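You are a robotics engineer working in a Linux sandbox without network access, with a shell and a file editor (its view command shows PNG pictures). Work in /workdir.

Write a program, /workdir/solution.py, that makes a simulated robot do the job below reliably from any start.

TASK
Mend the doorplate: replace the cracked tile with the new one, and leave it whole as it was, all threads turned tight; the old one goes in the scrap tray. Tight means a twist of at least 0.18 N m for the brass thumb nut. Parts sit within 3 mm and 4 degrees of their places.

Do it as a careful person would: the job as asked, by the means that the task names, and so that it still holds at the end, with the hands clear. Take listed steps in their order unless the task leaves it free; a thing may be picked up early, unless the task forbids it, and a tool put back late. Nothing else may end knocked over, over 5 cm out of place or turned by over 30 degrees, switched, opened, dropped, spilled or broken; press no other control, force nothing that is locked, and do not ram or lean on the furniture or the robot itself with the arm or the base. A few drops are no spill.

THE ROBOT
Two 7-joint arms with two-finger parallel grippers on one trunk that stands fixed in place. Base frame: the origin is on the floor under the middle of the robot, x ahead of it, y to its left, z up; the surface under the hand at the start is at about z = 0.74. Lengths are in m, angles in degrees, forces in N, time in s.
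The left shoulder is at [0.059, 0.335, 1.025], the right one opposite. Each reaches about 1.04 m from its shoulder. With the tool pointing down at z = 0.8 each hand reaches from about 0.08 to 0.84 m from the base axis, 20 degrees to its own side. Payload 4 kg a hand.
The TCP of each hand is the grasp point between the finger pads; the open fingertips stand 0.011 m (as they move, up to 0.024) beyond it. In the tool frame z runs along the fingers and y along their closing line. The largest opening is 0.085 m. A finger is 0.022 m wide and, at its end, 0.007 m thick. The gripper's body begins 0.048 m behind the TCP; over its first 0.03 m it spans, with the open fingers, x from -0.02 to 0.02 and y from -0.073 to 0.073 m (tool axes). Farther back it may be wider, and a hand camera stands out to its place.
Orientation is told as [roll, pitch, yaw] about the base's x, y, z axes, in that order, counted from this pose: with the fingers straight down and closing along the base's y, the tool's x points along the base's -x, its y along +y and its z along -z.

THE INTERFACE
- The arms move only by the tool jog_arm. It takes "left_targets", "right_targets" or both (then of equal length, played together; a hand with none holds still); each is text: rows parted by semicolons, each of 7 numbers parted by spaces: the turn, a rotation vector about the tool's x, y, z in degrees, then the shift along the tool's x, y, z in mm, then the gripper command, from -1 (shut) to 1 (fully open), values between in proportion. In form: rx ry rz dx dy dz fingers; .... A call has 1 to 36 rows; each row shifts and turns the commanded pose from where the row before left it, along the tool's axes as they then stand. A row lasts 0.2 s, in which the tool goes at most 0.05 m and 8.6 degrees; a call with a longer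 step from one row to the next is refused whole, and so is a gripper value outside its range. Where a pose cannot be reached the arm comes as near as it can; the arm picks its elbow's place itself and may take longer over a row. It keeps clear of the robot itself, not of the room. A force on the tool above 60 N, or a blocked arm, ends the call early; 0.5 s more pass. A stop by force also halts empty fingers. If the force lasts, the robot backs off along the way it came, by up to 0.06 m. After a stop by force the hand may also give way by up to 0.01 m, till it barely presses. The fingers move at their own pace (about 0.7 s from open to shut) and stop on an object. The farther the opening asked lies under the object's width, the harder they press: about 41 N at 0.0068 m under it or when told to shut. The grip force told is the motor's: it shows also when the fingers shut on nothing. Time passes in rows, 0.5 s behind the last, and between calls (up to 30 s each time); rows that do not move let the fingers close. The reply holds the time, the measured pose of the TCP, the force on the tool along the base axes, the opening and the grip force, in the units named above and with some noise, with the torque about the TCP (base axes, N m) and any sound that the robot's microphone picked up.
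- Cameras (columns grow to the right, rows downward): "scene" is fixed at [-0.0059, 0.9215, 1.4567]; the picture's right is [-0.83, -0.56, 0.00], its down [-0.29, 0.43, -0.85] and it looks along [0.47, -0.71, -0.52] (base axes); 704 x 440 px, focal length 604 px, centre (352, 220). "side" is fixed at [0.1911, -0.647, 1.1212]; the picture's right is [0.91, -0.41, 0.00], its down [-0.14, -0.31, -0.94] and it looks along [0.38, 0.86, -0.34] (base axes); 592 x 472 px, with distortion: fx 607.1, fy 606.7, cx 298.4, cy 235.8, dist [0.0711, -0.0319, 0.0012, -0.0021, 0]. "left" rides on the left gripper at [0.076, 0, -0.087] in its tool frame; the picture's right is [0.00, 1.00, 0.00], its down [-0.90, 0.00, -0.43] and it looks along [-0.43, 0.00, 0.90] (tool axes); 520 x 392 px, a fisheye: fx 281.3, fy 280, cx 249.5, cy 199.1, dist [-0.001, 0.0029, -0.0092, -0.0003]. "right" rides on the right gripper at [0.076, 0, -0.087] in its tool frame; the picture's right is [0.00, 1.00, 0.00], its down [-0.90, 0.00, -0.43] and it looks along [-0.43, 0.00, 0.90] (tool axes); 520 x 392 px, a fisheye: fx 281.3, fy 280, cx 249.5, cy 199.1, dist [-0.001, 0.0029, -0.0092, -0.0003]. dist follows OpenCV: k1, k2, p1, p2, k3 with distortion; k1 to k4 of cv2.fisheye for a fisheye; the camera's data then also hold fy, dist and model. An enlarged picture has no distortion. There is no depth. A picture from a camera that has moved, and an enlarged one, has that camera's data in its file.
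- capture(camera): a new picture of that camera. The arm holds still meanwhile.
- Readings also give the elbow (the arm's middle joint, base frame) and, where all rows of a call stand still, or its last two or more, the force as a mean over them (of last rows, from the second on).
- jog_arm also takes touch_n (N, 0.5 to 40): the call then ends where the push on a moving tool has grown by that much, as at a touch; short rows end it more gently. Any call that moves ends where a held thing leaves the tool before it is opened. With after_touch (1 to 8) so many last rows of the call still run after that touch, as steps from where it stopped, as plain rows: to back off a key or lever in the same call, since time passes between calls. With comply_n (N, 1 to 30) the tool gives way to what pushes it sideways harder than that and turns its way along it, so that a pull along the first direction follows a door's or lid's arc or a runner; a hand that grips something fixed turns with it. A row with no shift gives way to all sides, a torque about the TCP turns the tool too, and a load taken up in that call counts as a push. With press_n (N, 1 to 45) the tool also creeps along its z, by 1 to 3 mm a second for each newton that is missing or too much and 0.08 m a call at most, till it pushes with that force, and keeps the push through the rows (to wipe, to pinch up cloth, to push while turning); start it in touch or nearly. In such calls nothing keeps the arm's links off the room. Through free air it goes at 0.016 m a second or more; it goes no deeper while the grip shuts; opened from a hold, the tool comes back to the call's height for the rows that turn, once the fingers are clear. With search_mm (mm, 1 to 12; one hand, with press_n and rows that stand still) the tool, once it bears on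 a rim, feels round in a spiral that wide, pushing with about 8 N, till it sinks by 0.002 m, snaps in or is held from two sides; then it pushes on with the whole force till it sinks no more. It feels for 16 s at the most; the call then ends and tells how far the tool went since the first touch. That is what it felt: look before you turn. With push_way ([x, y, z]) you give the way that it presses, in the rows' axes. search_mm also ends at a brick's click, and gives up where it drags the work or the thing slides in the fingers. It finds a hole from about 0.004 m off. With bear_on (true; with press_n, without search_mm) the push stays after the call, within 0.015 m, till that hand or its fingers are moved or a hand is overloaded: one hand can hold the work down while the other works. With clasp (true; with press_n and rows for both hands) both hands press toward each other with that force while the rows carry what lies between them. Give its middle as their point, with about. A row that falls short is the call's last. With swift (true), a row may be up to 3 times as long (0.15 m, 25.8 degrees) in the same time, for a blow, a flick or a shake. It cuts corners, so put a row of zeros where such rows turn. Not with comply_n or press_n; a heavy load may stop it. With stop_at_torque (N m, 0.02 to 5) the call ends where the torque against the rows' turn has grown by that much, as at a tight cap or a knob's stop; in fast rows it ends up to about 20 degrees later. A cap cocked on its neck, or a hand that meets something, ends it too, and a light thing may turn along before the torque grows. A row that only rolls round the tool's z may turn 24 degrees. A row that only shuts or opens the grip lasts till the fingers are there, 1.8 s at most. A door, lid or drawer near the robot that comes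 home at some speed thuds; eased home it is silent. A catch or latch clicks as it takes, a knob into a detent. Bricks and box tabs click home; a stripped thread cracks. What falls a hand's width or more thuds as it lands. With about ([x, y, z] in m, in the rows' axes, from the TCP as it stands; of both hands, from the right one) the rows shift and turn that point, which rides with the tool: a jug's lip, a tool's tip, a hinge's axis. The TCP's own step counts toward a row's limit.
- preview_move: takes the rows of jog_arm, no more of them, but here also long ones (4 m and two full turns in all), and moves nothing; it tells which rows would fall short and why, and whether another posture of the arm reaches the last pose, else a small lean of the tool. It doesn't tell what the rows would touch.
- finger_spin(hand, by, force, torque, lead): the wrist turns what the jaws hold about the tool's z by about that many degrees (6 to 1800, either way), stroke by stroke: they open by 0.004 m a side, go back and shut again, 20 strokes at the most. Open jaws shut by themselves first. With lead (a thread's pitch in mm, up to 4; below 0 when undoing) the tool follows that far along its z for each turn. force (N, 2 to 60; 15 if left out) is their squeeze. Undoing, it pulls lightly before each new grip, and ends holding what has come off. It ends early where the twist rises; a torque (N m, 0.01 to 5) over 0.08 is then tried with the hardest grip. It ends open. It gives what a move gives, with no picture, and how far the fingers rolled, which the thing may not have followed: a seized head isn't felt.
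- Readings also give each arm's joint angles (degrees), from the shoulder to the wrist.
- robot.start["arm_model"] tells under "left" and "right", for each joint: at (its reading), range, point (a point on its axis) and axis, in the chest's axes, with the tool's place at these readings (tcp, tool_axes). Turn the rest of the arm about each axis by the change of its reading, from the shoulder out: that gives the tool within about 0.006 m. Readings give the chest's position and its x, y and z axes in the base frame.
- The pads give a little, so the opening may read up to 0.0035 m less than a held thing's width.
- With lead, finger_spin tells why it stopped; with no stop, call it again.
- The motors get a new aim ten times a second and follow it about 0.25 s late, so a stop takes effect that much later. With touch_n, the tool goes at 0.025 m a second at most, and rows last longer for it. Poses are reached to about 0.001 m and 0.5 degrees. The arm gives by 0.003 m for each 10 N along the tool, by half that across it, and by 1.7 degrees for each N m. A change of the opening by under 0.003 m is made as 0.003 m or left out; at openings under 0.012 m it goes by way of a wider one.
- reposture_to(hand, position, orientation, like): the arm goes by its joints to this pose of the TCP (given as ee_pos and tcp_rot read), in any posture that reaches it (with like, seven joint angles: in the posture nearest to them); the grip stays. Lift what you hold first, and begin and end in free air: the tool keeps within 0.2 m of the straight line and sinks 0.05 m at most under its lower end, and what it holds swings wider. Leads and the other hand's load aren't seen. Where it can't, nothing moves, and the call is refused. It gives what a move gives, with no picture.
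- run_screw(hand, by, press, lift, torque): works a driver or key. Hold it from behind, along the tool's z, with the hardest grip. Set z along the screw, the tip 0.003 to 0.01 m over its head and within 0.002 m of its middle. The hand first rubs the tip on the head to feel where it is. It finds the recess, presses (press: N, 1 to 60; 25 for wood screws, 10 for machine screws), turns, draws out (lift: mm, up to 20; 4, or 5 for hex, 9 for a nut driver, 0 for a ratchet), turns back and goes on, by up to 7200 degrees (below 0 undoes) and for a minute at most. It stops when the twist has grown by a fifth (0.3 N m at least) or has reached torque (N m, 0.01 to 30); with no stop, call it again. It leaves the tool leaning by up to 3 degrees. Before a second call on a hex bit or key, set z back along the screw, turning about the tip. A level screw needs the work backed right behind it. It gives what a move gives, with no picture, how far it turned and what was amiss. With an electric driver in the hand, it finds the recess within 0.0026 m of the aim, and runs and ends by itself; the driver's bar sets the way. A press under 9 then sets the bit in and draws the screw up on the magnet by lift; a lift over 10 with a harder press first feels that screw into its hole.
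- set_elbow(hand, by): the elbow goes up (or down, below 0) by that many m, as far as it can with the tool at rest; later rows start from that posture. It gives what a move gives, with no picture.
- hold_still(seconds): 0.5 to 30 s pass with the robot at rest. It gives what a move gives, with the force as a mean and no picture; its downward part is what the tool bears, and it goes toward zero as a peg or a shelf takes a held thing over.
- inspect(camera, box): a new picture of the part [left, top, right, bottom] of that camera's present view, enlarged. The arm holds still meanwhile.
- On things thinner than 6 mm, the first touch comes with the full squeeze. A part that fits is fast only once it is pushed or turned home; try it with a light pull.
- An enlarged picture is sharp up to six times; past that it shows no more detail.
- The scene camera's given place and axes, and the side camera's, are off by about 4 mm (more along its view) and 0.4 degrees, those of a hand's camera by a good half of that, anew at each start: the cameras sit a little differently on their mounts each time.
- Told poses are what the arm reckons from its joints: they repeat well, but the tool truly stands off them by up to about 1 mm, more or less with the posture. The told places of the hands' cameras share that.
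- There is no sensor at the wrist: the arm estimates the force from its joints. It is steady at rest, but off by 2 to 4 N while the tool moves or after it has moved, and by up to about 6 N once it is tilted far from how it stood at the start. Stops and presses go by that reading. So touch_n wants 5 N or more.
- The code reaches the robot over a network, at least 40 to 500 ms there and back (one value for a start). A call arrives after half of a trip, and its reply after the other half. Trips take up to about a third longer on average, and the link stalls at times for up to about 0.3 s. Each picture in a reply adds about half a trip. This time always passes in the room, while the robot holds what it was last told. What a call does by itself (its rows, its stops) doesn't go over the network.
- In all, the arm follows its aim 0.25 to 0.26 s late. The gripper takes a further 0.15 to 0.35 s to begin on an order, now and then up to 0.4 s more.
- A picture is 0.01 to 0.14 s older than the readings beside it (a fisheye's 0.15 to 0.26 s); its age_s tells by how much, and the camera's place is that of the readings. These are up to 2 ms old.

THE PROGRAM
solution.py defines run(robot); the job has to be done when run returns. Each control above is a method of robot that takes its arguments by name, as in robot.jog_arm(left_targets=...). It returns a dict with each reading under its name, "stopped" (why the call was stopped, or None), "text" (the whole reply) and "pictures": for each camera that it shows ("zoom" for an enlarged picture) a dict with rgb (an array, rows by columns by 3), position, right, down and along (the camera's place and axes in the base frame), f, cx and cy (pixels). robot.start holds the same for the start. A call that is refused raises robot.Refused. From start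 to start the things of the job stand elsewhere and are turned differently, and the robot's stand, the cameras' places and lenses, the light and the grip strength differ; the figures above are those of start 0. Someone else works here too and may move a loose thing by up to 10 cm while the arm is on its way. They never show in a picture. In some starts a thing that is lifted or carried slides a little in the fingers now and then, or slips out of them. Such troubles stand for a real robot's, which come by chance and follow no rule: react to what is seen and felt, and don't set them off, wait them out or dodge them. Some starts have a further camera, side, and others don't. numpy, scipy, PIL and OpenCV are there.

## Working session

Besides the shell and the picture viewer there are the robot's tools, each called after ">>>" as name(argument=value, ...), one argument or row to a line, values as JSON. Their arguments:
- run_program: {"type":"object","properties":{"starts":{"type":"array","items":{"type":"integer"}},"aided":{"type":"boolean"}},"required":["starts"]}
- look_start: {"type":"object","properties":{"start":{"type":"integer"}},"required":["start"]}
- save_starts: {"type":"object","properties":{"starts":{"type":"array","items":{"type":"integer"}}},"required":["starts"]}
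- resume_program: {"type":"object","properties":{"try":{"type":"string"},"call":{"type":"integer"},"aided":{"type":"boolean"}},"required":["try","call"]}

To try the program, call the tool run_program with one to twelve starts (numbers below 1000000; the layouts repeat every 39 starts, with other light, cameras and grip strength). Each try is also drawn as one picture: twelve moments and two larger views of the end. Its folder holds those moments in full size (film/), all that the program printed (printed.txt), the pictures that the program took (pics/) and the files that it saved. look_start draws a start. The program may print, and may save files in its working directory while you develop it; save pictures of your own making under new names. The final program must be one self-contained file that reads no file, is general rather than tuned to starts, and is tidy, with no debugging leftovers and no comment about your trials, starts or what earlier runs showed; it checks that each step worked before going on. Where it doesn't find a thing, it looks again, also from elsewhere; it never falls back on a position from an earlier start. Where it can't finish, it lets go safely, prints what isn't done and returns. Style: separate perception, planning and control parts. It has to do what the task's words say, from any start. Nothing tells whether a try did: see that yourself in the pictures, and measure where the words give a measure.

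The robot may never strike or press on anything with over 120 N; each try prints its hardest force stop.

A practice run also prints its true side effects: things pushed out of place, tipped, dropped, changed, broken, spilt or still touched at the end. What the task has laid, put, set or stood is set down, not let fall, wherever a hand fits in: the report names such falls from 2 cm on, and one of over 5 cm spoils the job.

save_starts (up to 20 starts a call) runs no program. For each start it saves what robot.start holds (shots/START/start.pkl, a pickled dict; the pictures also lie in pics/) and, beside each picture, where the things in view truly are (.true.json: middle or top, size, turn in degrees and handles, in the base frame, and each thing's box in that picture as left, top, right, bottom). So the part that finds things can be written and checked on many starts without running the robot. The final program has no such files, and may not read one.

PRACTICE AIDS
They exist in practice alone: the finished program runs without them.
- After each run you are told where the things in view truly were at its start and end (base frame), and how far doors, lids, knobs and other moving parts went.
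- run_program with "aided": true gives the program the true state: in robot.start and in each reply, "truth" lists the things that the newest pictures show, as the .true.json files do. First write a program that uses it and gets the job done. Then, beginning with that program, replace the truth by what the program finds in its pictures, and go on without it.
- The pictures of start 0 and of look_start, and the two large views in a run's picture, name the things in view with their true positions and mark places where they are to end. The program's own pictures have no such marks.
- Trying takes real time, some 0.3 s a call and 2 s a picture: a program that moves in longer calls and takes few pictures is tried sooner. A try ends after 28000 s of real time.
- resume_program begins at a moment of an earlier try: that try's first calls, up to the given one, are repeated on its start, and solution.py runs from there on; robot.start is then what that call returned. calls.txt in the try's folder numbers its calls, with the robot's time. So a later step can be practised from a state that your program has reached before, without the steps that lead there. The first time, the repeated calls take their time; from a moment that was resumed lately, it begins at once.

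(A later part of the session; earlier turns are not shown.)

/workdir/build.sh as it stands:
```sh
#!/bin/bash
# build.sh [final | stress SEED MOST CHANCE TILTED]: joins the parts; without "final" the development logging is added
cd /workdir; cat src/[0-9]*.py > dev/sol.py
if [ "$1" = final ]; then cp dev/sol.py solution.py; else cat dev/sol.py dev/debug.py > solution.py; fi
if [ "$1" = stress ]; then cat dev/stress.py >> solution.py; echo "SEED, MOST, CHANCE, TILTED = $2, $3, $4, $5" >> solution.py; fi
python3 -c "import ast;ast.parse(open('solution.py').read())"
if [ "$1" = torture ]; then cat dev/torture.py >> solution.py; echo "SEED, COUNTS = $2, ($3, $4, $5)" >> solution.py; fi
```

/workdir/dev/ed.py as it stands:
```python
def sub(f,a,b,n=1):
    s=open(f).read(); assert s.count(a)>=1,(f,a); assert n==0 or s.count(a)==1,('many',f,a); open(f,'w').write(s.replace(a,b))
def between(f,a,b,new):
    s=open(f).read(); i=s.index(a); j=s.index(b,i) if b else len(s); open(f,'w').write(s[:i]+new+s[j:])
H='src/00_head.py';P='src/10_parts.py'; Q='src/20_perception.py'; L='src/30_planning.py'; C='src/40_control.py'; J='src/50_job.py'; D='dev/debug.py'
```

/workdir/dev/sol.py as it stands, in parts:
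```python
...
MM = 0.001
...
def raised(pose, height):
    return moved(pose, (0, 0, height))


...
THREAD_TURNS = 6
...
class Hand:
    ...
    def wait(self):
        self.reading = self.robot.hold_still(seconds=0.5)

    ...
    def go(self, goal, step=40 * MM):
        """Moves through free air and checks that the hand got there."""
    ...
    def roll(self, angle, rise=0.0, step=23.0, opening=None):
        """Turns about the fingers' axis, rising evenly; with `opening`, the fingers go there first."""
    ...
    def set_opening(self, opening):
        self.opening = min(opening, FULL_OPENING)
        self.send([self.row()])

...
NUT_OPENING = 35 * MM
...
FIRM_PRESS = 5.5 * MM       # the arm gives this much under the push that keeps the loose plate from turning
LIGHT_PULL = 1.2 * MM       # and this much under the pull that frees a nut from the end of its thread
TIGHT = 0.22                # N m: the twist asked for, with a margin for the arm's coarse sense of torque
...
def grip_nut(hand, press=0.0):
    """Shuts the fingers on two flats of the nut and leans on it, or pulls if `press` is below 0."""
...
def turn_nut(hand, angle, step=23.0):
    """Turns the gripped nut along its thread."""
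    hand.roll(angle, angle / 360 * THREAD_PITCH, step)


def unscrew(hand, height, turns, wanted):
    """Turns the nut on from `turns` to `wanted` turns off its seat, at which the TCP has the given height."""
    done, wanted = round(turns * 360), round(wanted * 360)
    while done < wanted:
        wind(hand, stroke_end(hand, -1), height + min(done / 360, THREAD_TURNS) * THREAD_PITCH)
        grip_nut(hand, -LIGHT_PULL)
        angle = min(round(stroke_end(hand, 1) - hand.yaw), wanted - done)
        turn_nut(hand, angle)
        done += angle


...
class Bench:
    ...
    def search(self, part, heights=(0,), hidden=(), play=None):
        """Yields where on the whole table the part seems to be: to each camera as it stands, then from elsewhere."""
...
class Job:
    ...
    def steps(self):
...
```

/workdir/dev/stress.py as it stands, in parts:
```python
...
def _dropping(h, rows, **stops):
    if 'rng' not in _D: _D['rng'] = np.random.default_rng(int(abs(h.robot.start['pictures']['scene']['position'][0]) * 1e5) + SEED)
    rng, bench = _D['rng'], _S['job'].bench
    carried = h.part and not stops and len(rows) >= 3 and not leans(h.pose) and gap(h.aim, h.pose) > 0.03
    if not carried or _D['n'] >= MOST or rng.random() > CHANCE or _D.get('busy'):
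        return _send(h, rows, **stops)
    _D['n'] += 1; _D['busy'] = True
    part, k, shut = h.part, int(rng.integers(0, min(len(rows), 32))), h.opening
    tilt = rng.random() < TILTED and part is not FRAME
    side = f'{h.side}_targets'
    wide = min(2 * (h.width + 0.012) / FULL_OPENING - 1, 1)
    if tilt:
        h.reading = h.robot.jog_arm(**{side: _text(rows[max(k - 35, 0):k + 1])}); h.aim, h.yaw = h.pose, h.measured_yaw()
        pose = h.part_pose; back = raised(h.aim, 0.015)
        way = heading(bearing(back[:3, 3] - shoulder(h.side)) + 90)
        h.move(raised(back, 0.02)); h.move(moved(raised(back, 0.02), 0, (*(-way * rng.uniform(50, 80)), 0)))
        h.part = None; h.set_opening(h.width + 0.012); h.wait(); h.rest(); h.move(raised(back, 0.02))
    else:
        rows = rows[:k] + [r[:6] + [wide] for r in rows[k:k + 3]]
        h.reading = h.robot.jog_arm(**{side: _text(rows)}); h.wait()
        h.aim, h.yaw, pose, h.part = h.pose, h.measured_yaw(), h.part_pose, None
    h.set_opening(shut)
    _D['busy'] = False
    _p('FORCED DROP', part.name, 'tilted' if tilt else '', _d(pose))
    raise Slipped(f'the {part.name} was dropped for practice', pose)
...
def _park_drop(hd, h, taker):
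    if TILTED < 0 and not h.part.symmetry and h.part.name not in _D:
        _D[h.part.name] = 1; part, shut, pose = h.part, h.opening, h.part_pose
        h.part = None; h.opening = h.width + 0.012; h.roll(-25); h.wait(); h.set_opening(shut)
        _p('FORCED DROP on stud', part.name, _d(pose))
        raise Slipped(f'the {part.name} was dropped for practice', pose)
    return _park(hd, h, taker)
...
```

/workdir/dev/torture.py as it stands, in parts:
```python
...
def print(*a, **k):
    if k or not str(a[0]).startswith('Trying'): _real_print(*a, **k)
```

```bash
cd /workdir; cat src/20_perception.py
```

```text
# ======================================================================================
# Perception
# ======================================================================================

class Camera:
    """A lens, the pose that the robot tells for it, and how it truly sits relative to that pose."""

    def __init__(self, picture, mount=np.eye(4)):
        self.picture = picture
        self.told = np.eye(4)
        self.told[:3] = np.column_stack([picture[key] for key in ('right', 'down', 'along', 'position')])
        self.mount = mount

    @property
    def eye(self):
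        return (self.told @ self.mount)[:3, 3]

    def mounted(self, mount):
        other = copy.copy(self)
        other.mount = mount
        return other

    def project(self, points):
        """Pixel coordinates of points; those that the lens cannot see land far outside the picture."""
        pose = self.told @ self.mount
        x, y, z = np.moveaxis((points - pose[:3, 3]) @ pose[:3, :3], -1, 0)
        lens, dist = self.picture.get('model'), self.picture.get('dist')
        if lens == 'fisheye':
            radius = np.maximum(np.hypot(x, y), 1e-9)
            angle = np.arctan2(radius, z)
            scale = angle * np.polyval([*dist[::-1], 1], np.minimum(angle, 1.2) ** 2) / radius
            a, b = x * scale, y * scale
        else:
            a, b = x / np.maximum(z, 0.01), y / np.maximum(z, 0.01)
            if dist is not None:
                k1, k2, p1, p2, k3 = dist
                square = np.minimum(a * a + b * b, 0.8)
                scale = np.polyval([k3, k2, k1, 1], square)
                a, b = (a * scale + 2 * p1 * a * b + p2 * (square + 2 * a * a),
                        b * scale + 2 * p2 * a * b + p1 * (square + 2 * b * b))
        f = self.picture['f']
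        pixels = np.stack([f * a + self.picture['cx'], self.picture.get('fy', f) * b + self.picture['cy']], -1)
        return np.clip(pixels, -20000, 20000)

    def pixel_size(self, point):
        return np.linalg.norm(point - self.eye) / self.picture['f']

    def box_around(self, points):
        """The part of the picture that holds the points: left, top, right, bottom."""
        pixels = self.project(points)
        size = np.array(self.picture['rgb'].shape[1::-1])
        low, high = np.clip(pixels.min(0), 0, size), np.clip(pixels.max(0), 0, size)
        half = np.maximum((high - low) / 2, 35)
        middle = np.clip((low + high) / 2, half, size - half)
        return [int(value) for value in (*(middle - half), *(middle + half))]


class View(Camera):
    """A picture to measure in. `hidden` lists convex solids that stand in front of the scene."""

    def __init__(self, picture, mount=np.eye(4), hidden=()):
        super().__init__(picture, mount)
        self.rgb = picture['rgb'].astype(np.float32)
        self.clear = np.zeros(self.rgb.shape[:2], np.uint8)
        self.clear[3:-3, 3:-3] = 1
        for solid in hidden:
            self.hide(solid)

    def hide(self, solid):
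        shares = np.linspace(0, 1, 5)[:, None, None, None]
        pixels = self.project((shares * solid + (1 - shares) * solid[:, None]).reshape(-1, 3))
        cv2.fillConvexPoly(self.clear, cv2.convexHull(pixels.astype(np.int32)), 0)

    @staticmethod
    def sample(image, pixels):
        return cv2.remap(image, pixels.astype(np.float32), None, cv2.INTER_LINEAR, borderMode=cv2.BORDER_REPLICATE)

    def sees(self, pixels):
        return self.sample(self.clear, pixels) > 0

    def from_above(self, grid, z):
        """The picture laid out on a level grid at height z, and the cells that it shows."""
        blur = 0.4 * grid.cell / self.pixel_size(np.array([*grid.centre, z]))
        pixels = self.project(np.dstack([grid.xy, np.full(grid.xy.shape[:2], z)]))
        return self.sample(cv2.GaussianBlur(self.rgb, (0, 0), max(blur, 0.3)), pixels), self.sees(pixels)


class Grid:
    """Square cells over a level area; the first index runs along x, the second along y."""

    def __init__(self, centre, reach, cell):
        self.centre, self.cell = np.array(centre[:2]), cell
        self.count = fft.next_fast_len(int(2 * reach / cell) + 1)
        steps = (np.arange(self.count) - self.count // 2) * cell
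        self.xy = self.centre + np.stack(np.meshgrid(steps, steps, indexing='ij'), -1)

    def distance_from(self, part, pose):
        """How far each cell is from the part's footprint."""
        beyond = np.abs((self.xy - pose[:2, 3]) @ pose[:2, :2]) - np.array(part.size[:2]) / 2
        return np.linalg.norm(np.maximum(beyond, 0), axis=-1)


def silhouette_field(view, grid, z, wall):
    """Edge directions, as complex numbers that point into the material, where such a wall would show them.

    A wall that faces the camera ends at its foot, any other at its top.
    """
    to_eye = (view.eye[:2] - grid.xy) @ np.array([1, 1j])
    field = np.zeros(to_eye.shape, np.complex64)
    for height, side in ((wall.top, 1), (wall.bottom, -1)):
        image, seen = view.from_above(grid, z + height)
        dx, dy = np.gradient(cv2.GaussianBlur(image @ wall.colour, (0, 0), 1.0))
        slope = (dx + 1j * dy) * ndimage.binary_erosion(seen, iterations=2)
        field += slope / (np.abs(slope) + 3.0) * (side * (slope * to_eye.conj()).real > 0)
    return field


def match(view, part, centre, reach, count):
    """Scores and rough level poses of the part within `reach` of `centre`, by its edges; the likeliest first."""
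    length = max(part.size)
    grid = Grid(centre, reach + length / 2, np.clip(length / 35, 1 * MM, 2.5 * MM))
    walls, groups = part.rough or part.outlines, {}
    for wall in walls:
        groups.setdefault((wall.bottom, wall.top, *wall.colour), []).append(wall)
    spectra = [fft.fft2(silhouette_field(view, grid, centre[2], group[0])) for group in groups.values()]
    best = np.full((grid.count, grid.count), -1.0, np.float32)
    best_yaw = np.zeros_like(best)
    for yaw in np.arange(0, max(part.symmetry, 1), np.degrees(5 * grid.cell / length)):
        turn = np.exp(1j * np.radians(yaw))
        total = 0
        for group, spectrum in zip(groups.values(), spectra):
            points = np.vstack([wall.points for wall in group]) @ np.array([1, 1j]) * turn / grid.cell
            inward = -np.vstack([wall.normals for wall in group]) @ np.array([1, 1j]) * turn
            template = np.zeros(best.shape, np.complex64)
            np.add.at(template, (np.round(points.real).astype(int), np.round(points.imag).astype(int)), inward)
            total = total + spectrum * fft.fft2(template).conj()
        score = fft.ifft2(total).real / sum(len(wall.points) for wall in walls)
        best_yaw[score > best] = yaw
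        best = np.maximum(best, score)
    best[np.linalg.norm(grid.xy - grid.centre, axis=-1) > reach] = -1
    found = []
    for _ in range(count):
        peak = np.unravel_index(np.argmax(best), best.shape)
        if best[peak] > 0.1:
            found.append((best[peak], pose_at([*grid.xy[peak], centre[2]], best_yaw[peak])))
        best[np.linalg.norm(grid.xy - grid.xy[peak], axis=-1) < min(part.size[:2]) / 2] = -1
    return found


def likely_places(view, part, middle, reach, levels, taken):
    """Poses worth a closer look for the part; last come those where one of the poses `taken` explains the match."""
    def promise(hit):
        score, pose = hit
        return all(gap(pose, other) > 0.012 for other in taken), score

    hits = [hit for z in levels for hit in match(view, part, [*middle, z], reach, 4) if hit[0] > 0.28]
    places = [pose for _, pose in sorted(hits, key=promise, reverse=True)[:4]]
    if part.tumbled is TILE_BODY and len(levels) > 1:
        for _, pose in match(view, TILE_ON_EDGE, [*middle, levels[0]], reach, 1):
            places.append(part.levelled(part.tipped(pose, 90 * heading(yaw_of(pose))), levels[0]))
    return places


@dataclass
class Edges:
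    """Points of a part, paired with the edges that a view shows near them."""
    points: np.ndarray      # in the part's frame
    normals: np.ndarray
    pixels: np.ndarray      # where the edge is seen
    across: np.ndarray      # the edge's normal in the picture
    weight: np.ndarray      # 0 where no edge is seen, 1 at a strong one
    fall: np.ndarray        # by what share of its brightness the picture gets darker across the edge
    scale: float            # metres per pixel

    def misfit(self, view, pose):
        return np.sum((view.project(transform(pose, self.points)) - self.pixels) * self.across, 1) * self.scale


def silhouette(wall, eye):
    """Yields the stretches of a wall that outline it for this eye: points, ways along and ways out of the material."""
    if wall.top == wall.bottom and (eye[2] > wall.top) != (wall.top > 0):
        return
    up = np.array([0, 0, 1])
    points, normals = (np.pad(values, ((0, 0), (0, 1))) for values in (wall.points, wall.normals))
    tangents = np.cross(up, normals)
    facing = np.sum((eye - points) * normals, 1) > 0
    if 'rim' in wall.edges:
        rim = facing != (eye[2] > wall.top)
        yield points[rim] + wall.top * up, tangents[rim], normals[rim] + up
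    if 'foot' in wall.edges:
        foot = facing != (eye[2] < wall.bottom)
        yield points[foot] - wall.taper * normals[foot] + wall.bottom * up, tangents[foot], normals[foot] - up
    if 'sides' in wall.edges and abs(eye[2]) < 1.5 * np.linalg.norm(eye[:2]):
        heights = np.arange(wall.bottom + 1 * MM, wall.top - 0.5 * MM, 1 * MM)[:, None]
        for k in np.flatnonzero(facing != np.roll(facing, 1)):
            ways = np.tile([up, (normals[k] + normals[k - 1]) / 2], (len(heights), 1, 1))
            yield (points[k] + points[k - 1]) / 2 + heights * up, ways[:, 0], ways[:, 1]


def find_edges(view, walls, pose, reach):
    """Looks up to `reach` to both sides of the walls' silhouette for an edge of the right contrast."""
    eye = transform(np.linalg.inv(pose), view.eye)
    stretches = [(*stretch, np.tile(wall.colour, (len(stretch[0]), 1)))
                 for wall in walls for stretch in silhouette(wall, eye)]
    scale = view.pixel_size(pose[:3, 3])
    if not stretches:
        return Edges(np.empty((0, 3)), *np.empty((3, 0, 2)), *np.empty((2, 0)), scale)
    points, tangents, normals, colours = map(np.vstack, zip(*stretches))
    pixels, along, outward = (view.project(transform(pose, points + 0.1 * MM * way)) for way in (0, tangents, normals))
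    along = (along - pixels) / (np.linalg.norm(along - pixels, axis=1, keepdims=True) + 1e-9)
    across = np.column_stack([-along[:, 1], along[:, 0]])
    across *= np.sign(np.sum(across * (outward - pixels), 1, keepdims=True))

    span = max(reach / scale, 1.5)
    offsets = np.arange(-np.ceil(span) - 4, np.ceil(span) + 4.1, 0.5)
    lines = pixels[:, None] + offsets[:, None] * across[:, None]
    profile = np.mean([view.sample(view.rgb, lines + k * along[:, None]) for k in (-1.5, -0.5, 0.5, 1.5)], axis=0)
    drop = -2 * ndimage.gaussian_filter1d(profile, 2.0, axis=1, order=1)
    strength = np.where(colours.any(1)[:, None], np.einsum('nkc,nc->nk', drop, colours),
                        np.linalg.norm(drop, axis=2) / np.sqrt(3))
    left, middle, right = strength[:, :-2], strength[:, 1:-1], strength[:, 2:]
    offsets = offsets[1:-1]
    peaks = (middle >= left) & (middle > right) & (np.abs(offsets) <= span) & view.sees(lines)[:, 1:-1]
    merit = np.where(peaks, middle * (1 - 0.6 * (offsets / span) ** 2), 0)
    at = np.arange(len(points)), np.argmax(merit, 1)
    refined = offsets[at[1]] + 0.25 * (right - left)[at] / np.maximum((2 * middle - left - right)[at], 1e-6)
    weight = np.clip((merit[at] - 1.0) / 4.0, 0, 1)
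    shown = view.sees(pixels[:, None])[:, 0]
    refined = np.where(weight > 0, refined, 0)
    fall = np.clip(5 * drop[:, 1:-1][at] @ BRIGHT / (profile[:, 1:-1][at] @ BRIGHT + 10), -1, 1)
    found = points, normals[:, :2], pixels + refined[:, None] * across, across, weight, fall
    return Edges(*(values[shown] for values in found), scale)


@dataclass
class Fit:
    pose: np.ndarray
    support: float          # the share of the edges in view, lengthways and crossways, that the pictures confirm
    mount: np.ndarray


SURE = 0.55                 # the support that tells a part from other things,
LIKELY = 0.4                # that places a part known to be there,
FAINT = 0.3                 # and that shows an edge of low contrast

# How far a guess may be off along, and about, its level x and y and the vertical.
KNOWN = (2 * MM, 2 * MM, 0.7 * MM, 0.15, 0.15, 2)
LYING = (10 * MM, 10 * MM, 1 * MM, 0.3, 0.3, 10)
TUMBLED = (10 * MM, 10 * MM, 1 * MM, 0.3, 0.3, 20)
LOOSE = (10 * MM, 10 * MM, 10 * MM, 15, 15, 15)
HELD = (5 * MM, 2 * MM, 3 * MM, 1, 8, 1)
SEATED = (10 * MM, 10 * MM, 3 * MM, 3, 3, 5)
MOUNT_PLAY = (3 * MM, 3 * MM, 3 * MM, 0.3, 0.3, 0.3)
BLOOM = 0.15 * MM           # how far blur may carry a bright area into a dark one


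def fit(views, part, guess, play, reach=4 * MM, calibrate=False):
    """Refines a pose till the part's edges lie on those in the views.

    With `calibrate`, the way that the camera sits on its mount is refined as well.
    """
    spread = np.array([*play, *(MOUNT_PLAY if calibrate else ()), BLOOM])
    walls = (part.tumbled if fallen(guess) else part.held if play is HELD else None) or part.outlines
    slack = max(wall.slack for wall in walls)
    level = pose_at(transform(guess, part.middle), yaw_of(guess))
    local = np.linalg.inv(level) @ guess

    def unpack(state):
        change = state * spread
        pose = level @ moved(np.eye(4), change[:3], change[3:6]) @ local
        if not calibrate:
            return pose, views
        return pose, [view.mounted(moved(np.eye(4), change[6:9], change[9:12])) for view in views]

    def misfit(state):
        pose, cameras = unpack(state)
        return np.concatenate([edges.misfit(camera, pose) + state[-1] * BLOOM * edges.fall
                               for camera, edges in zip(cameras, pairs)])

    state = np.zeros(len(spread))
    for search in reach * np.array([1, 0.7, 0.45, 0.3, 0.2, 0.2]):
        pose, cameras = unpack(state)
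        pairs = [find_edges(camera, walls, pose, max(search, 0.5 * MM + slack)) for camera in cameras]
        strength = np.concatenate([edges.weight for edges in pairs])
        noise = np.concatenate([np.full(len(edges.weight), np.hypot(slack, 0.3 * edges.scale)) for edges in pairs])
        for _ in range(4):
            residual = misfit(state)
            slopes = np.column_stack([misfit(state + 1e-3 * unit) - residual for unit in np.eye(len(state))]) / 1e-3
            weight = strength / (1 + (residual / np.maximum(search / 4, noise)) ** 2) ** 2 / noise ** 2 / 8
            state = state - np.linalg.solve(slopes.T @ (slopes * weight[:, None]) + np.eye(len(state)),
                                            slopes.T @ (weight * residual) + state)
    confirmed = strength * (np.abs(misfit(state)) < 3 * noise)
    facing = np.vstack([edges.normals for edges in pairs]) ** 2
    too_few = max(8, 0.07 * len(views) * sum(len(wall.points) for wall in walls))
    pose, cameras = unpack(state)
    return Fit(pose, np.sqrt(np.prod(confirmed @ facing / np.maximum(facing.sum(0), too_few))), cameras[0].mount)


def turned_like(part, pose, guess):
    """Of the poses in which the part looks the same, the one that is turned most like the guess."""
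    turn = yaw_of(np.linalg.inv(pose) @ guess)
    return pose @ pose_at(yaw=nearest(0, turn, part.symmetry) if part.symmetry else turn)


def laid(view, part, pose, tilt, z):
    """The pose tipped, and slid along the line of sight till the part's lowest point is at height z."""
    pose = part.tipped(pose, tilt)
    sight = view.eye - transform(pose, part.middle)
    return moved(pose, sight * (z - part.lowest(pose)) / sight[2])


def tumbles(part):
    """The other ways in which a part may have come to lie where it seems upright: angles, and axes in its frame."""
    ways = [(35, axis) for axis in range(0, 360, 90)]
    if part.tumbled:
        ways += [(90, axis) for axis in range(0, 360, 90 if part.symmetry else 30)] + [(180, 0)]
    return ways


def has_right_face(view, part, pose):
    """Tells a nut's back by its collar, a tile's by its blankness, and the cracked tile by its brown chip."""
    def warmth(x, y, z, size):
        steps = np.linspace(-size, size, 15)
        pixels = view.project(transform(pose, box(x + steps, y + steps, (z,)) * MM))
        return view.sample(view.rgb, pixels[None]) @ WARM

    if not part.tumbled or abs(pose[2, 2]) < 0.6:
        return True
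    if not part.symmetry:
        top = pose @ pose_at(2 * part.middle, tilt=(180, 0)) if fallen(pose) else pose
        return (fit([view], COLLAR, top, KNOWN, 2 * MM).support > FAINT) == fallen(pose)
    if fallen(pose):
        return np.ptp(np.percentile(warmth(0, 0, 0, 17), (3, 60))) < 10
    return (np.median(warmth(0, 0, 13, 2)) - np.median(warmth(-12, -5, 13, 2)) > 10) == (part is OLD_TILE)


def measure(view, part, guess, play=None, reach=15 * MM, least=SURE):
    """The pose of the part within `reach` of the guess, or None if the view does not show it there.

    With no `play` given, a part that can be lifted may have fallen over or come to lie on something. It counts
    as lying level at the guessed height unless another pose fits clearly better.
    """
    def attempt(start, freedom):
        found = fit([view], part, start, freedom)
        return found if has_right_face(view, part, found.pose) else replace(found, support=0)

    best = attempt(guess, play or LYING)
    if best.support < 0.85:
        footing = part.footing(guess)
        starts = [pose for _, pose in match(view, part, footing[:3, 3], reach, 2)]
        if part.tips and not play:
            upright = (*starts, footing)[0]
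            tumbled = [laid(view, part, upright, angle * heading(yaw_of(upright) + axis), upright[2, 3])
                       for angle, axis in tumbles(part)]
            starts += [guess] + [fit([view], part, start, TUMBLED, 7 * MM).pose for start in tumbled]
            other = max((attempt(start, LOOSE) for start in starts), key=lambda found: found.support)
            level = attempt(laid(view, part, other.pose, -tilt_of(part.footing(other.pose)), footing[2, 3]), LYING)
            others = [level if level.support > other.support - 0.08 else other]
        else:
            others = [attempt(turned_like(part, start, guess), play or LYING) for start in starts]
        best = max((best, *others), key=lambda found: found.support + 0.05 * (found is best))
    return turned_like(part, best.pose, guess) if best.support > least else None


def crossing(sights):
    """The point where lines of sight, each given by an eye and a point, come nearest to each other."""
    ways = [(point - eye) / np.linalg.norm(point - eye) for eye, point in sights]
    across = [np.eye(3) - np.outer(way, way) for way in ways]
    return np.linalg.solve(sum(across), sum(matrix @ eye for matrix, (eye, _) in zip(across, sights)))


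def triangulate(views, part, guess, levels):
    """The fit that suits several views, since a single one leaves a small part's distance and lie in doubt.

    `levels` are the heights of the things that it may lie on.
    """
    def best_of(starts):
        fits = [fit(views, part, start, LOOSE) for start in starts]
        return max(fits, key=lambda found: found.support
                   + 0.1 * sum(has_right_face(view, part, found.pose) for view in views))

    starts = [guess]
    for view, z in product(views, levels):
        starts += [pose for _, pose in match(view, part, [*guess[:2, 3], z], 0.03, 1)]
    sightings = [(view.eye, measure(view, part, guess, least=LIKELY)) for view in views]
    for pair in combinations([(eye, pose) for eye, pose in sightings if pose is not None], 2):
        middle = crossing([(eye, transform(pose, part.middle)) for eye, pose in pair])
        starts += [moved(pose, middle - transform(pose, part.middle)) for _, pose in pair]
    best = best_of(starts).pose
    yaw = yaw_of(part.footing(best))
    upright = pose_at(transform(best, part.middle) - part.middle, yaw)
    tumbled = [part.tipped(upright, angle * heading(yaw + axis)) for angle, axis in tumbles(part)]
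    return best_of([best, upright, *tumbled])


def upright_first(poses):
    """Yields the poses that are not None; fallen ones last, since they are rare and easily mistaken."""
    later = []
    for pose in poses:
        if pose is not None and fallen(pose):
            later.append(pose)
        elif pose is not None:
            yield pose
    yield from later


def find_stud(view, guess):
    """The stud's pose by its tip; the guess where the view does not show that."""
    found = fit([view], STUD, guess, (1 * MM, 1 * MM, 0.01 * MM, 0.01, 0.01, 0.01), 1.5 * MM)
    return found.pose if found.support > SURE else guess


def find_seven(views, plate):
    """The plate's pose with y up its digits, and the x of the pocket that holds the seven."""
    choices = [(plate @ pose_at(yaw=turn), x) for turn in (0, 180) for x in POCKETS_X]
    scores = [fit(views, DIGIT, pose @ DIGIT.seat_at(x), KNOWN, 2 * MM).support for pose, x in choices]
    if max(scores) < 1.4 * sorted(scores)[-2]:
        raise Trouble('the digits of the doorplate cannot be read')
    return choices[int(np.argmax(scores))]


def bare_table(view, grid, plate):
    """The cells that show plain table joined to that around the plate, and the cells that the view shows at all.

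    Things and the table's rim have sharp edges, which shadows and patches of sun have not.
    """
    image, seen = view.from_above(grid, plate[2, 3])
    tone = np.log(image + 10)
    fine, coarse = (np.linalg.norm(np.gradient(cv2.GaussianBlur(tone, (0, 0), blur), axis=(0, 1)), axis=0).max(-1)
                    for blur in (0.7, 2.0))
    distance = grid.distance_from(PLATE, plate)
    around = seen & (distance > 0.02) & (distance < 0.08)
    if not around.any():
        return around, around
    grain = 0.004 + 1.3 * np.percentile(fine[seen], 30)
    tint = tone - np.median(tone[around], axis=0)
    plain = seen & (fine - 1.5 * coarse < grain) & (coarse < 0.07)
    plain = ndimage.binary_erosion(plain, iterations=3) & (np.abs(tint @ WARM) < 0.23) & (tint[..., 1] > -0.9)
    regions, _ = ndimage.label(plain)
    joined = np.isin(regions, regions[around & plain])
    seen = ndimage.binary_erosion(seen, iterations=3)
    return ndimage.binary_dilation(joined, iterations=3) & seen, seen
```

>>> run_program(
  starts=[17],
  aided=true,
)

```text
start 17: the program ran to its end; ended at 409 s after 227 calls; force stops 0; side effects: none; picture: runs/036_start17/film.png
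truly, at the start (base frame, m): doorplate back middle [0.542, 0.039, 0.762], turned -134.0 degrees; new tile middle [0.624, -0.214, 0.754], turned 76.0 degrees; number five tile middle [0.576, 0.075, 0.758], turned -134.0 degrees; number three tile middle [0.508, 0.004, 0.758], turned -134.0 degrees; tile frame middle [0.542, 0.039, 0.769], turned -134.0 degrees; brass thumb nut middle [0.605, 0.105, 0.78], turned -134.0 degrees; brass thumb nut middle [0.478, -0.026, 0.78], turned -134.0 degrees; cracked tile middle [0.542, 0.039, 0.758], turned -134.0 degrees; scrap tray top [0.667, 0.311, 0.744], turned -81.0 degrees; tile board middle [0.673, -0.297, 0.748], turned -90.0 degrees; scrap tray middle [0.667, 0.311, 0.752], turned -81.0 degrees; doorplate leaflet middle [0.857, 0.077, 0.873], turned -86.0 degrees
truly, at the end (base frame, m): doorplate back middle [0.568, 0.035, 0.762], turned -27.0 degrees; new tile middle [0.624, -0.214, 0.754], turned 76.0 degrees; number five tile middle [0.524, 0.058, 0.758], turned -27.0 degrees; number three tile middle [0.611, 0.013, 0.758], turned -27.0 degrees; tile frame middle [0.568, 0.035, 0.769], turned -27.0 degrees; brass thumb nut middle [0.489, 0.162, 0.747], turned -23.0 degrees; brass thumb nut middle [0.649, -0.006, 0.78], turned -27.0 degrees; cracked tile middle [0.568, 0.035, 0.758], turned -27.0 degrees; scrap tray top [0.667, 0.311, 0.744], turned -81.0 degrees; green plaque middle [0.221, -0.7, 0.957], turned -180.0 degrees; scrap tray middle [0.667, 0.311, 0.752], turned -81.0 degrees; tile board middle [0.673, -0.297, 0.748], turned -90.0 degrees
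Trying again, because the left thumb nut was dropped for practice.
Stopped because the right thumb nut does not turn as it should. Not done: taking off the right thumb nut, taking off the frame, putting the cracked tile in the scrap tray, fitting the new tile, fitting the frame, fitting the left thumb nut, fitting the right thumb nut, tightening the left thumb nut, tightening the right thumb nut, leaving the doorplate where it lay.
sim 409 s, real 518 s, tucks 1
```

```bash
cd /workdir; grep -v "fit collar\|fit left thumb\|match left" runs/036_start17/log.txt | cut -c1-150 | awk '{c=substr($2,2)+0} c>=40' | grep -v "match door" | head -90
```

```text
  67.3 c41   feel right short 9.5 xy[0.4 0.2] F[0.3 1.1 1.6] w75.2 touch j[34 57 -7 68  8 56  4]
  68.3 c42   level 739.5
  68.3 c42       fit doorplate 0.86 [541.4  39.2 739.5] y46.1 t[-0.  0.] d[-0. -0.  0.] mount [-1.7 -1.2  1.4] y0.1 t[-0.1  0.1]
  68.3 c42       fit digit 0.22 [507.6   4.2 751.5] y45.9 t[-0. -0.] d[0.2 0.4 0. ]
  68.3 c42       fit digit 0.09 [541.4  39.5 751.4] y46.0 t[-0. -0.] d[ 0.   0.4 -0.1]
  68.3 c42       fit digit 0.18 [574.9  74.2 751.4] y45.2 t[ 0. -0.] d[-0.5 -0.2 -0.1]
  68.3 c42       fit digit 0.33 [574.4  73.4 751.5] y-133.9 t[0. 0.] d[-1.  -1.1 -0.1]
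  68.3 c42       fit digit 0.61 [541.3  39.3 751.5] y-134.3 t[-0.  0.] d[-0.1  0.1 -0. ]
  68.3 c42       fit digit 0.31 [506.6   3.  751.6] y-134.6 t[-0. -0.] d[-0.8 -0.8  0.1]
  68.3 c42 == taking off the left thumb nut [541.4  39.2 739.5] y-133.9 t[-0.  0.]
  75.0 c45       fit doorplate 0.80 [541.4  39.  739.7] y-133.9 t[ 0.  -0.1] d[ 0.  -0.1  0.2]
  75.0 c45       fit doorplate 0.80 [541.4  39.  739.7] y-133.9 t[ 0.  -0.1] d[ 0.  -0.1  0.2]
  79.8 c47   feel right short -0.4 xy[-0.3 -0.5] F[-0.1 -0.8  1.1] w40.0 j[  46   68   28   36  -26   78 -163]
  87.7 c52   turn 30 yaw -261 w24.0 z802.8 F[-1.6 -3.1  8.3] T0.27 j7 -117
  90.9 c55       fit doorplate 0.74 [541.1  38.8 739.8] y-133.8 t[0.1 0.1] d[-0.3 -0.3  0.3]
  90.9 c55       fit doorplate 0.42 [539.3  39.7 737.4] y-133.8 t[-0.1 -0.1] d[ 0.4  0.7 -2.1]
  90.9 c55       fit doorplate 0.36 [575.1  74.  740. ] y-133.8 t[0.1 0. ] d[1.2 0.  0.4]
  95.8 c57   feel right short 0.0 xy[-0.  -0.7] F[ 0.1 -0.2  0.2] w35.2 j[  41   68    9   36   -9   77 -117]
 105.6 c61   turn 315 yaw 9 w24.0 z803.9 F[ 0.1 -0.1 -3.4] T0.27 j7 135
 119.9 c65   turn 315 yaw 9 w24.0 z805.1 F[-0.5 -0.5 -2.7] T0.22 j7 137
 134.3 c69   turn 315 yaw 9 w24.0 z805.8 F[-1.1  0.  -2.6] T0.05 j7 135
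 149.0 c73   turn 315 yaw 9 w24.0 z806.3 F[ 0.9  1.  -2.6] T0.06 j7 137
 164.2 c77   turn 315 yaw 9 w24.0 z807.9 F[ 0.   1.  -3.3] T0.22 j7 137
 180.1 c81   turn 315 yaw 9 w24.0 z808.7 F[0.6 0.  1. ] T0.18 j7 137
 196.1 c85   turn 315 yaw 9 w24.0 z810.4 F[ 1.2  1.2 -0.6] T0.10 j7 137
 209.9 c89   turn 225 yaw -81 w24.0 z810.1 F[ 0.9  1.2 -0.9] T0.06 j7 47
 210.7 c90   shut left thumb nut w24.0 f39 [604.5 104.5 810.2] y-81.8 t[ 0.1 -0.3]
 213.1 c93       fit doorplate 0.84 [543.5  36.6 735.5] y-132.8 t[ 0.  -1.3] d[ 2.1 -2.4 -4.1]
 213.1 c93       fit doorplate 0.84 [543.5  36.6 735.5] y-132.8 t[ 0.  -1.3] d[ 2.1 -2.4 -4.1]
 217.1 c96 FORCED DROP on stud left thumb nut [605.  104.1 795.6] y-81.8 t[ 0.1 -0.3]
 220.0 c100     MEASURE FAILED left thumb nut
 225.1 c103     MEASURE FAILED left thumb nut
 242.6 c118   TRI 0.74 from mid [611.9 100.4 772.3] low 760.5 up[-1.6  3.6  9.2] foot y-81.8 t[-21.4  -9.5]
 242.6 c118   see left thumb nut mid [604.2 103.9 786.3] low 778.8 up[ 0.  0. 10.] foot y-81.8 t[-0.  0.]   TRUTH brass t err [-0.8 -1.1  0.3] tilt 0
 242.6 c118   RECOVERED from: the left thumb nut was dropped for practice
 252.8 c120   feel right short 0.1 xy[ 0.4 -0. ] F[-0.3 -0.3  0.6] w35.2 j[  38   67    0   36    0   77 -121]
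 265.9 c126   turn 270 yaw -15 w24.0 z809.5 F[-0.3 -0.6  0.8] T0.12 j7 111
 266.8 c127   shut left thumb nut w24.0 f36 [603.9 104.3 809.3] y-14.6 t[ 0.3 -0.2]
 269.2 c130     MEASURE FAILED doorplate
 269.2 c130   parking mid [529.4 159.2 747. ] low 739.5 up[ 0.  0. 10.] foot y-29.6 t[-0.  0.] hand [529.4 159.2 769.6] y-29.6 t[-0.  0.]
 271.9 c133   hold [  0.6  -0.1 -28.6] y-0.0 t[-0.  -0.2]
 277.5 c135   feel right short 6.8 xy[0.1 0.7] F[ 1.4  1.6 -0.7] w24.0 touch j[ 32  74 -50  44  50  76  84]
 281.9 c140   see left thumb nut mid [530.3 159.9 747.2] low 739.7 up[ 0.  0. 10.] foot y-29.6 t[-0.  0.]   TRUTH brass t err [ 0.3 -0.1  0.2] tilt 0
 281.9 c140 == taking off the right thumb nut [541.4  39.  739.5] y-133.9 t[-0.  0.]
 290.8 c143       fit doorplate 0.00 [541.6  38.8 739.5] y-133.0 t[-0.  0.] d[ 0.2 -0.2  0. ]
 290.8 c143     MEASURE FAILED doorplate
 296.5 c148       fit doorplate 0.02 [541.9  39.  739.5] y-134.2 t[-0. -0.] d[ 0.5 -0.  -0. ]
 296.5 c148     MEASURE FAILED doorplate
 298.9 c152       fit doorplate 0.85 [685.2  62.7 739.4] y153.2 t[0.2 0.2] d[-1.2 -1.3 -0.2]
 308.6 c157       fit doorplate 0.93 [686.2  62.8 740.1] y153.1 t[-0.  -0.1] d[1.  0.1 0.6]
 313.1 c159   feel right short -0.4 xy[-0.2  0.5] F[-0.7 -1.   0.4] w41.2 j[ 29  73 -44  33  42  83 102]
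 322.9 c165       fit doorplate 0.98 [685.3  62.2 739.6] y153.1 t[0.1 0.1] d[-0.9 -0.7  0.1]
 326.2 c168 BLOCKED the right hand cannot reach its goal ('j[ 32  81 -23   2  22  97 -59]', '[676.7  57.1 827. ] y153.1 t[ 0.5 -0. ]', 'aim', '[685.2 
 329.4 c172       fit doorplate 0.95 [685.3  62.  739.4] y153.1 t[-0.   0.1] d[-0.  -0.1 -0.1]
 329.4 c172   SLID to [685.3  62.  739.5] y153.1 t[-0.  0.]
 335.3 c177       fit doorplate 0.68 [685.5  62.9 739.6] y153.2 t[0.1 0.1] d[0.3 0.9 0. ]
 335.3 c177       fit doorplate 0.46 [686.   63.9 739.4] y153.9 t[0.2 0.1] d[ 0.8 -0.6 -0.1]
 341.7 c181   feel right short -0.3 xy[-0.3 -0.1] F[1.  0.5 1. ] w40.4 j[  37   68   -6   36    6   76 -157]
 348.7 c187       fit doorplate 0.97 [685.4  62.2 739.6] y153.1 t[0.1 0.1] d[-0.1 -0.7  0.1]
 357.9 c194   feel right short 1.7 xy[-3.4 -1.8] F[-0.9 -0.7  0. ] w75.6 j[ 31  81  -7   9   6  90 -59]
 369.8 c203       fit doorplate 0.96 [566.9  34.6 739.6] y153.4 t[ 0.2 -0. ] d[ 1.6 -4.5  0.1]
 369.8 c203   SLID to [566.9  34.6 739.5] y153.4 t[-0.  0.]
 375.7 c208       fit doorplate 0.66 [566.7  35.3 739.9] y153.5 t[0.2 0.1] d[-0.2  0.7  0.3]
 375.7 c208       fit doorplate 0.41 [567.5  36.4 739.4] y154.2 t[0.1 0.1] d[ 0.5 -0.7 -0.1]
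 380.1 c210   feel right short 0.2 xy[0.4 0.5] F[ 0.8 -0.5  2.3] w40.0 j[  50   51   13   75  -12   55 -151]
 385.2 c216       fit doorplate 0.66 [566.8  35.3 739.9] y153.5 t[0.2 0.1] d[ 0.1 -0.   0.3]
 385.2 c216       fit doorplate 0.40 [567.2  35.7 739.3] y154.5 t[0.1 0.1] d[-2.   0.3 -0.2]
 389.8 c218   feel right short -0.2 xy[-0.4  0.7] F[0.  1.3 0.2] w40.0 j[  51   51   14   75  -13   55 -151]
 392.7 c221 Traceback (most recent call last):
    self.force_nut(nut, -160, loosen, 4)
 406.3 c224   rest right j[  3  -4   4 121   0  64   1]
 408.7 c227   rest left j[  4  -4   5 121   0  64   1]
 408.7 c227 end
```

```bash
cd /workdir; cat > dev/t41.py <<'E'
import glob,re,numpy as np,os
for f in sorted(glob.glob('runs/0*/log.txt')):
    if 'FORCED' in open(f).read(): continue
    last={}; notes=[]
    for l in open(f):
        if 'SLID' in l: last.pop('plate',None)
        m=re.search(r'== .*?\[\s*(\S+)\s+(\S+)\s+(\S+?)\s*\] y(\S+)',l); k='plate'
        if not m:
            m=re.search(r'  see (.*?) mid \[\s*(\S+)\s+(\S+)\s+(\S+?)\s*\].* foot y(\S+)',l)
            if m: k=m[1]; g=m.groups()[1:]
        else: g=m.groups()
        s=re.search(r'  shut (.*?) w',l)
        if s: last.pop(s[1],None)
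        s=re.search(r'GRASP (.*?) (left|right) steps.*hand \[\s*(\S+)\s+(\S+)',l)
        if s and s[1] not in last: last[s[1]]=np.array([float(s[3]),float(s[4]),0,np.nan])
        if m:
            p=np.array([float(x) for x in g])
            if k in last and np.hypot(*(p-last[k])[:2])>25: notes.append('%s %s d%.0f t%.0f'%(l.split()[1],k,np.hypot(*(p-last[k])[:2]),p[3]-last[k][3]))
            last[k]=p
    if notes: print(f[5:-8],'; '.join(notes)[:200])
E
python3 dev/t41.py; ls runs/*/log.txt | wc -l
```

```text
020_start24 c214 cracked tile d169 t179; c290 cracked tile d93 t5; c307 cracked tile d86 t4; c378 cracked tile d99 t193; c395 cracked tile d86 t-1; c464 cracked tile d90 t-6; c489 cracked tile d86 t189; c636 crac
020_start27 c254 new tile d55 t-1
020_start38 c260 left thumb nut d81 t0
109
```

```bash
cd /workdir; cat > /tmp/e.py <<'E'
import sys; sys.path.insert(0,'dev')
from ed import *
sub(C,"LIGHT_PULL = 1.2 * MM       # and this much under the pull that frees a nut from the end of its thread","LIGHT_PULL = 3 * MM         # a nut that has caught on the very end of its thread is freed by lifting it this much")
sub(C,"grip_nut(hand, -LIGHT_PULL)","grip_nut(hand, -LIGHT_PULL if done >= 360 * THREAD_TURNS else 0)")
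sub('dev/stress.py',"        h.part = None; h.opening = h.width + 0.012; h.roll(-25); h.wait(); h.set_opening(shut)\n","""        h.part = None
        if 'left' in part.name: h.opening = h.width + 0.012; h.roll(-25); h.wait(); h.set_opening(shut)
        else:
            h.go(raised(h.aim, -0.0205), 0.003); turn_nut(h, -100); h.set_opening(NUT_OPENING); h.go(raised(h.aim, 0.03)); h.set_opening(shut)
""")
E
python3 /tmp/e.py; awk 'length>120' src/*.py; ./build.sh stress 1 0 0 -1
```

```text
(no output)
```

>>> run_program(
  starts=[17,5,8],
  aided=true,
)

```text
start 17: the program ran to its end; ended at 998 s after 533 calls; force stops 0; side effects: none; picture: runs/037_start17/film.png
truly, at the start (base frame, m): doorplate back middle [0.542, 0.039, 0.762], turned -134.0 degrees; new tile middle [0.624, -0.214, 0.754], turned 76.0 degrees; number five tile middle [0.576, 0.075, 0.758], turned -134.0 degrees; number three tile middle [0.508, 0.004, 0.758], turned -134.0 degrees; tile frame middle [0.542, 0.039, 0.769], turned -134.0 degrees; brass thumb nut middle [0.605, 0.105, 0.78], turned -134.0 degrees; brass thumb nut middle [0.478, -0.026, 0.78], turned -134.0 degrees; cracked tile middle [0.542, 0.039, 0.758], turned -134.0 degrees; scrap tray top [0.667, 0.311, 0.744], turned -81.0 degrees; tile board middle [0.673, -0.297, 0.748], turned -90.0 degrees; scrap tray middle [0.667, 0.311, 0.752], turned -81.0 degrees; doorplate leaflet middle [0.857, 0.077, 0.873], turned -86.0 degrees
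truly, at the end (base frame, m): doorplate back middle [0.561, 0.023, 0.762], turned -117.0 degrees; new tile middle [0.562, 0.024, 0.758], turned -117.0 degrees; number five tile middle [0.584, 0.067, 0.758], turned -118.0 degrees; number three tile middle [0.539, -0.02, 0.758], turned -117.0 degrees; tile frame middle [0.561, 0.023, 0.769], turned -117.0 degrees; brass thumb nut middle [0.603, 0.104, 0.78], turned 15.0 degrees; brass thumb nut middle [0.519, -0.058, 0.78], turned -29.0 degrees; cracked tile middle [0.667, 0.31, 0.75], turned -116.0 degrees; scrap tray top [0.667, 0.311, 0.744], turned -81.0 degrees; green plaque middle [0.221, -0.7, 0.957], turned -180.0 degrees; scrap tray middle [0.667, 0.311, 0.752], turned -81.0 degrees; tile board middle [0.673, -0.297, 0.748], turned -90.0 degrees
Trying again, because the left thumb nut was dropped for practice.
Trying again, because the right thumb nut was dropped for practice.
The left thumb nut is tightened with 0.31 N m.
The right thumb nut is tightened with 0.38 N m.
The doorplate is mended.
sim 998 s, real 1367 s, tucks 1

start 5: the program ran to its end; ended at 1241 s after 712 calls; force stops 0; side effects: none; picture: runs/037_start5/film.png
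truly, at the start (base frame, m): doorplate back middle [0.548, -0.117, 0.762], turned -114.0 degrees; new tile middle [0.538, -0.378, 0.752], turned -77.0 degrees; number five tile middle [0.567, -0.072, 0.758], turned -114.0 degrees; number three tile middle [0.528, -0.162, 0.758], turned -114.0 degrees; tile frame middle [0.548, -0.117, 0.769], turned -114.0 degrees; brass thumb nut middle [0.584, -0.034, 0.78], turned -114.0 degrees; brass thumb nut middle [0.511, -0.2, 0.78], turned -114.0 degrees; cracked tile middle [0.548, -0.117, 0.758], turned -114.0 degrees; scrap tray top [0.595, 0.159, 0.744], turned -86.0 degrees; tile board middle [0.631, -0.463, 0.748], turned -99.0 degrees; scrap tray middle [0.595, 0.159, 0.752], turned -86.0 degrees; doorplate leaflet middle [0.776, -0.076, 0.873], turned -88.0 degrees
truly, at the end (base frame, m): doorplate back middle [0.548, -0.116, 0.762], turned -113.0 degrees; new tile middle [0.549, -0.116, 0.758], turned -113.0 degrees; number five tile middle [0.568, -0.071, 0.758], turned -113.0 degrees; number three tile middle [0.528, -0.161, 0.758], turned -113.0 degrees; tile frame middle [0.548, -0.116, 0.769], turned -113.0 degrees; brass thumb nut middle [0.584, -0.033, 0.78], turned 54.0 degrees; brass thumb nut middle [0.512, -0.2, 0.78], turned -179.0 degrees; cracked tile middle [0.596, 0.158, 0.75], turned -110.0 degrees; scrap tray top [0.595, 0.159, 0.744], turned -86.0 degrees; scrap tray middle [0.595, 0.159, 0.752], turned -86.0 degrees; tile board middle [0.631, -0.463, 0.748], turned -99.0 degrees
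Trying again, because the left thumb nut was dropped for practice.
Trying again, because the right thumb nut was dropped for practice.
Trying again, because the right thumb nut slipped out of the fingers.
Trying again, because the tile frame slipped out of the fingers.
Trying again, because the tile frame slipped out of the fingers.
The left thumb nut is tightened with 0.25 N m.
The right thumb nut is tightened with 0.53 N m.
The doorplate is mended.
sim 1241 s, real 1661 s, tucks 38

start 8: the program ran to its end; ended at 955 s after 527 calls; force stops 0; side effects: none; picture: runs/037_start8/film.png
truly, at the start (base frame, m): doorplate back middle [0.568, -0.002, 0.762], turned -92.0 degrees; new tile middle [0.651, -0.203, 0.754], turned 51.0 degrees; number five tile middle [0.569, 0.047, 0.758], turned -92.0 degrees; number three tile middle [0.566, -0.051, 0.758], turned -92.0 degrees; tile frame middle [0.568, -0.002, 0.769], turned -92.0 degrees; brass thumb nut middle [0.571, 0.089, 0.78], turned -92.0 degrees; brass thumb nut middle [0.565, -0.093, 0.78], turned -92.0 degrees; cracked tile middle [0.568, -0.002, 0.758], turned -92.0 degrees; scrap tray top [0.635, 0.268, 0.744], turned -84.0 degrees; scrap tray middle [0.635, 0.268, 0.752], turned -84.0 degrees; tile board middle [0.673, -0.347, 0.748], turned -90.0 degrees; doorplate leaflet middle [0.879, 0.04, 0.873], turned -93.0 degrees
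truly, at the end (base frame, m): doorplate back middle [0.568, -0.002, 0.762], turned -92.0 degrees; new tile middle [0.567, -0.001, 0.758], turned -92.0 degrees; number five tile middle [0.569, 0.048, 0.758], turned -92.0 degrees; number three tile middle [0.567, -0.051, 0.758], turned -91.0 degrees; tile frame middle [0.568, -0.002, 0.769], turned -92.0 degrees; brass thumb nut middle [0.57, 0.089, 0.78], turned 99.0 degrees; brass thumb nut middle [0.565, -0.093, 0.78], turned -3.0 degrees; cracked tile middle [0.635, 0.267, 0.75], turned -91.0 degrees; scrap tray top [0.635, 0.268, 0.744], turned -84.0 degrees; scrap tray middle [0.635, 0.268, 0.752], turned -84.0 degrees; green plaque middle [0.221, -0.75, 0.957], turned -180.0 degrees; tile board middle [0.673, -0.347, 0.748], turned -90.0 degrees
Trying again, because the left thumb nut was dropped for practice.
Trying again, because the right thumb nut was dropped for practice.
The left thumb nut is tightened with 0.30 N m.
The right thumb nut is tightened with 0.26 N m.
The doorplate is mended.
sim 955 s, real 1280 s, tucks 0
```

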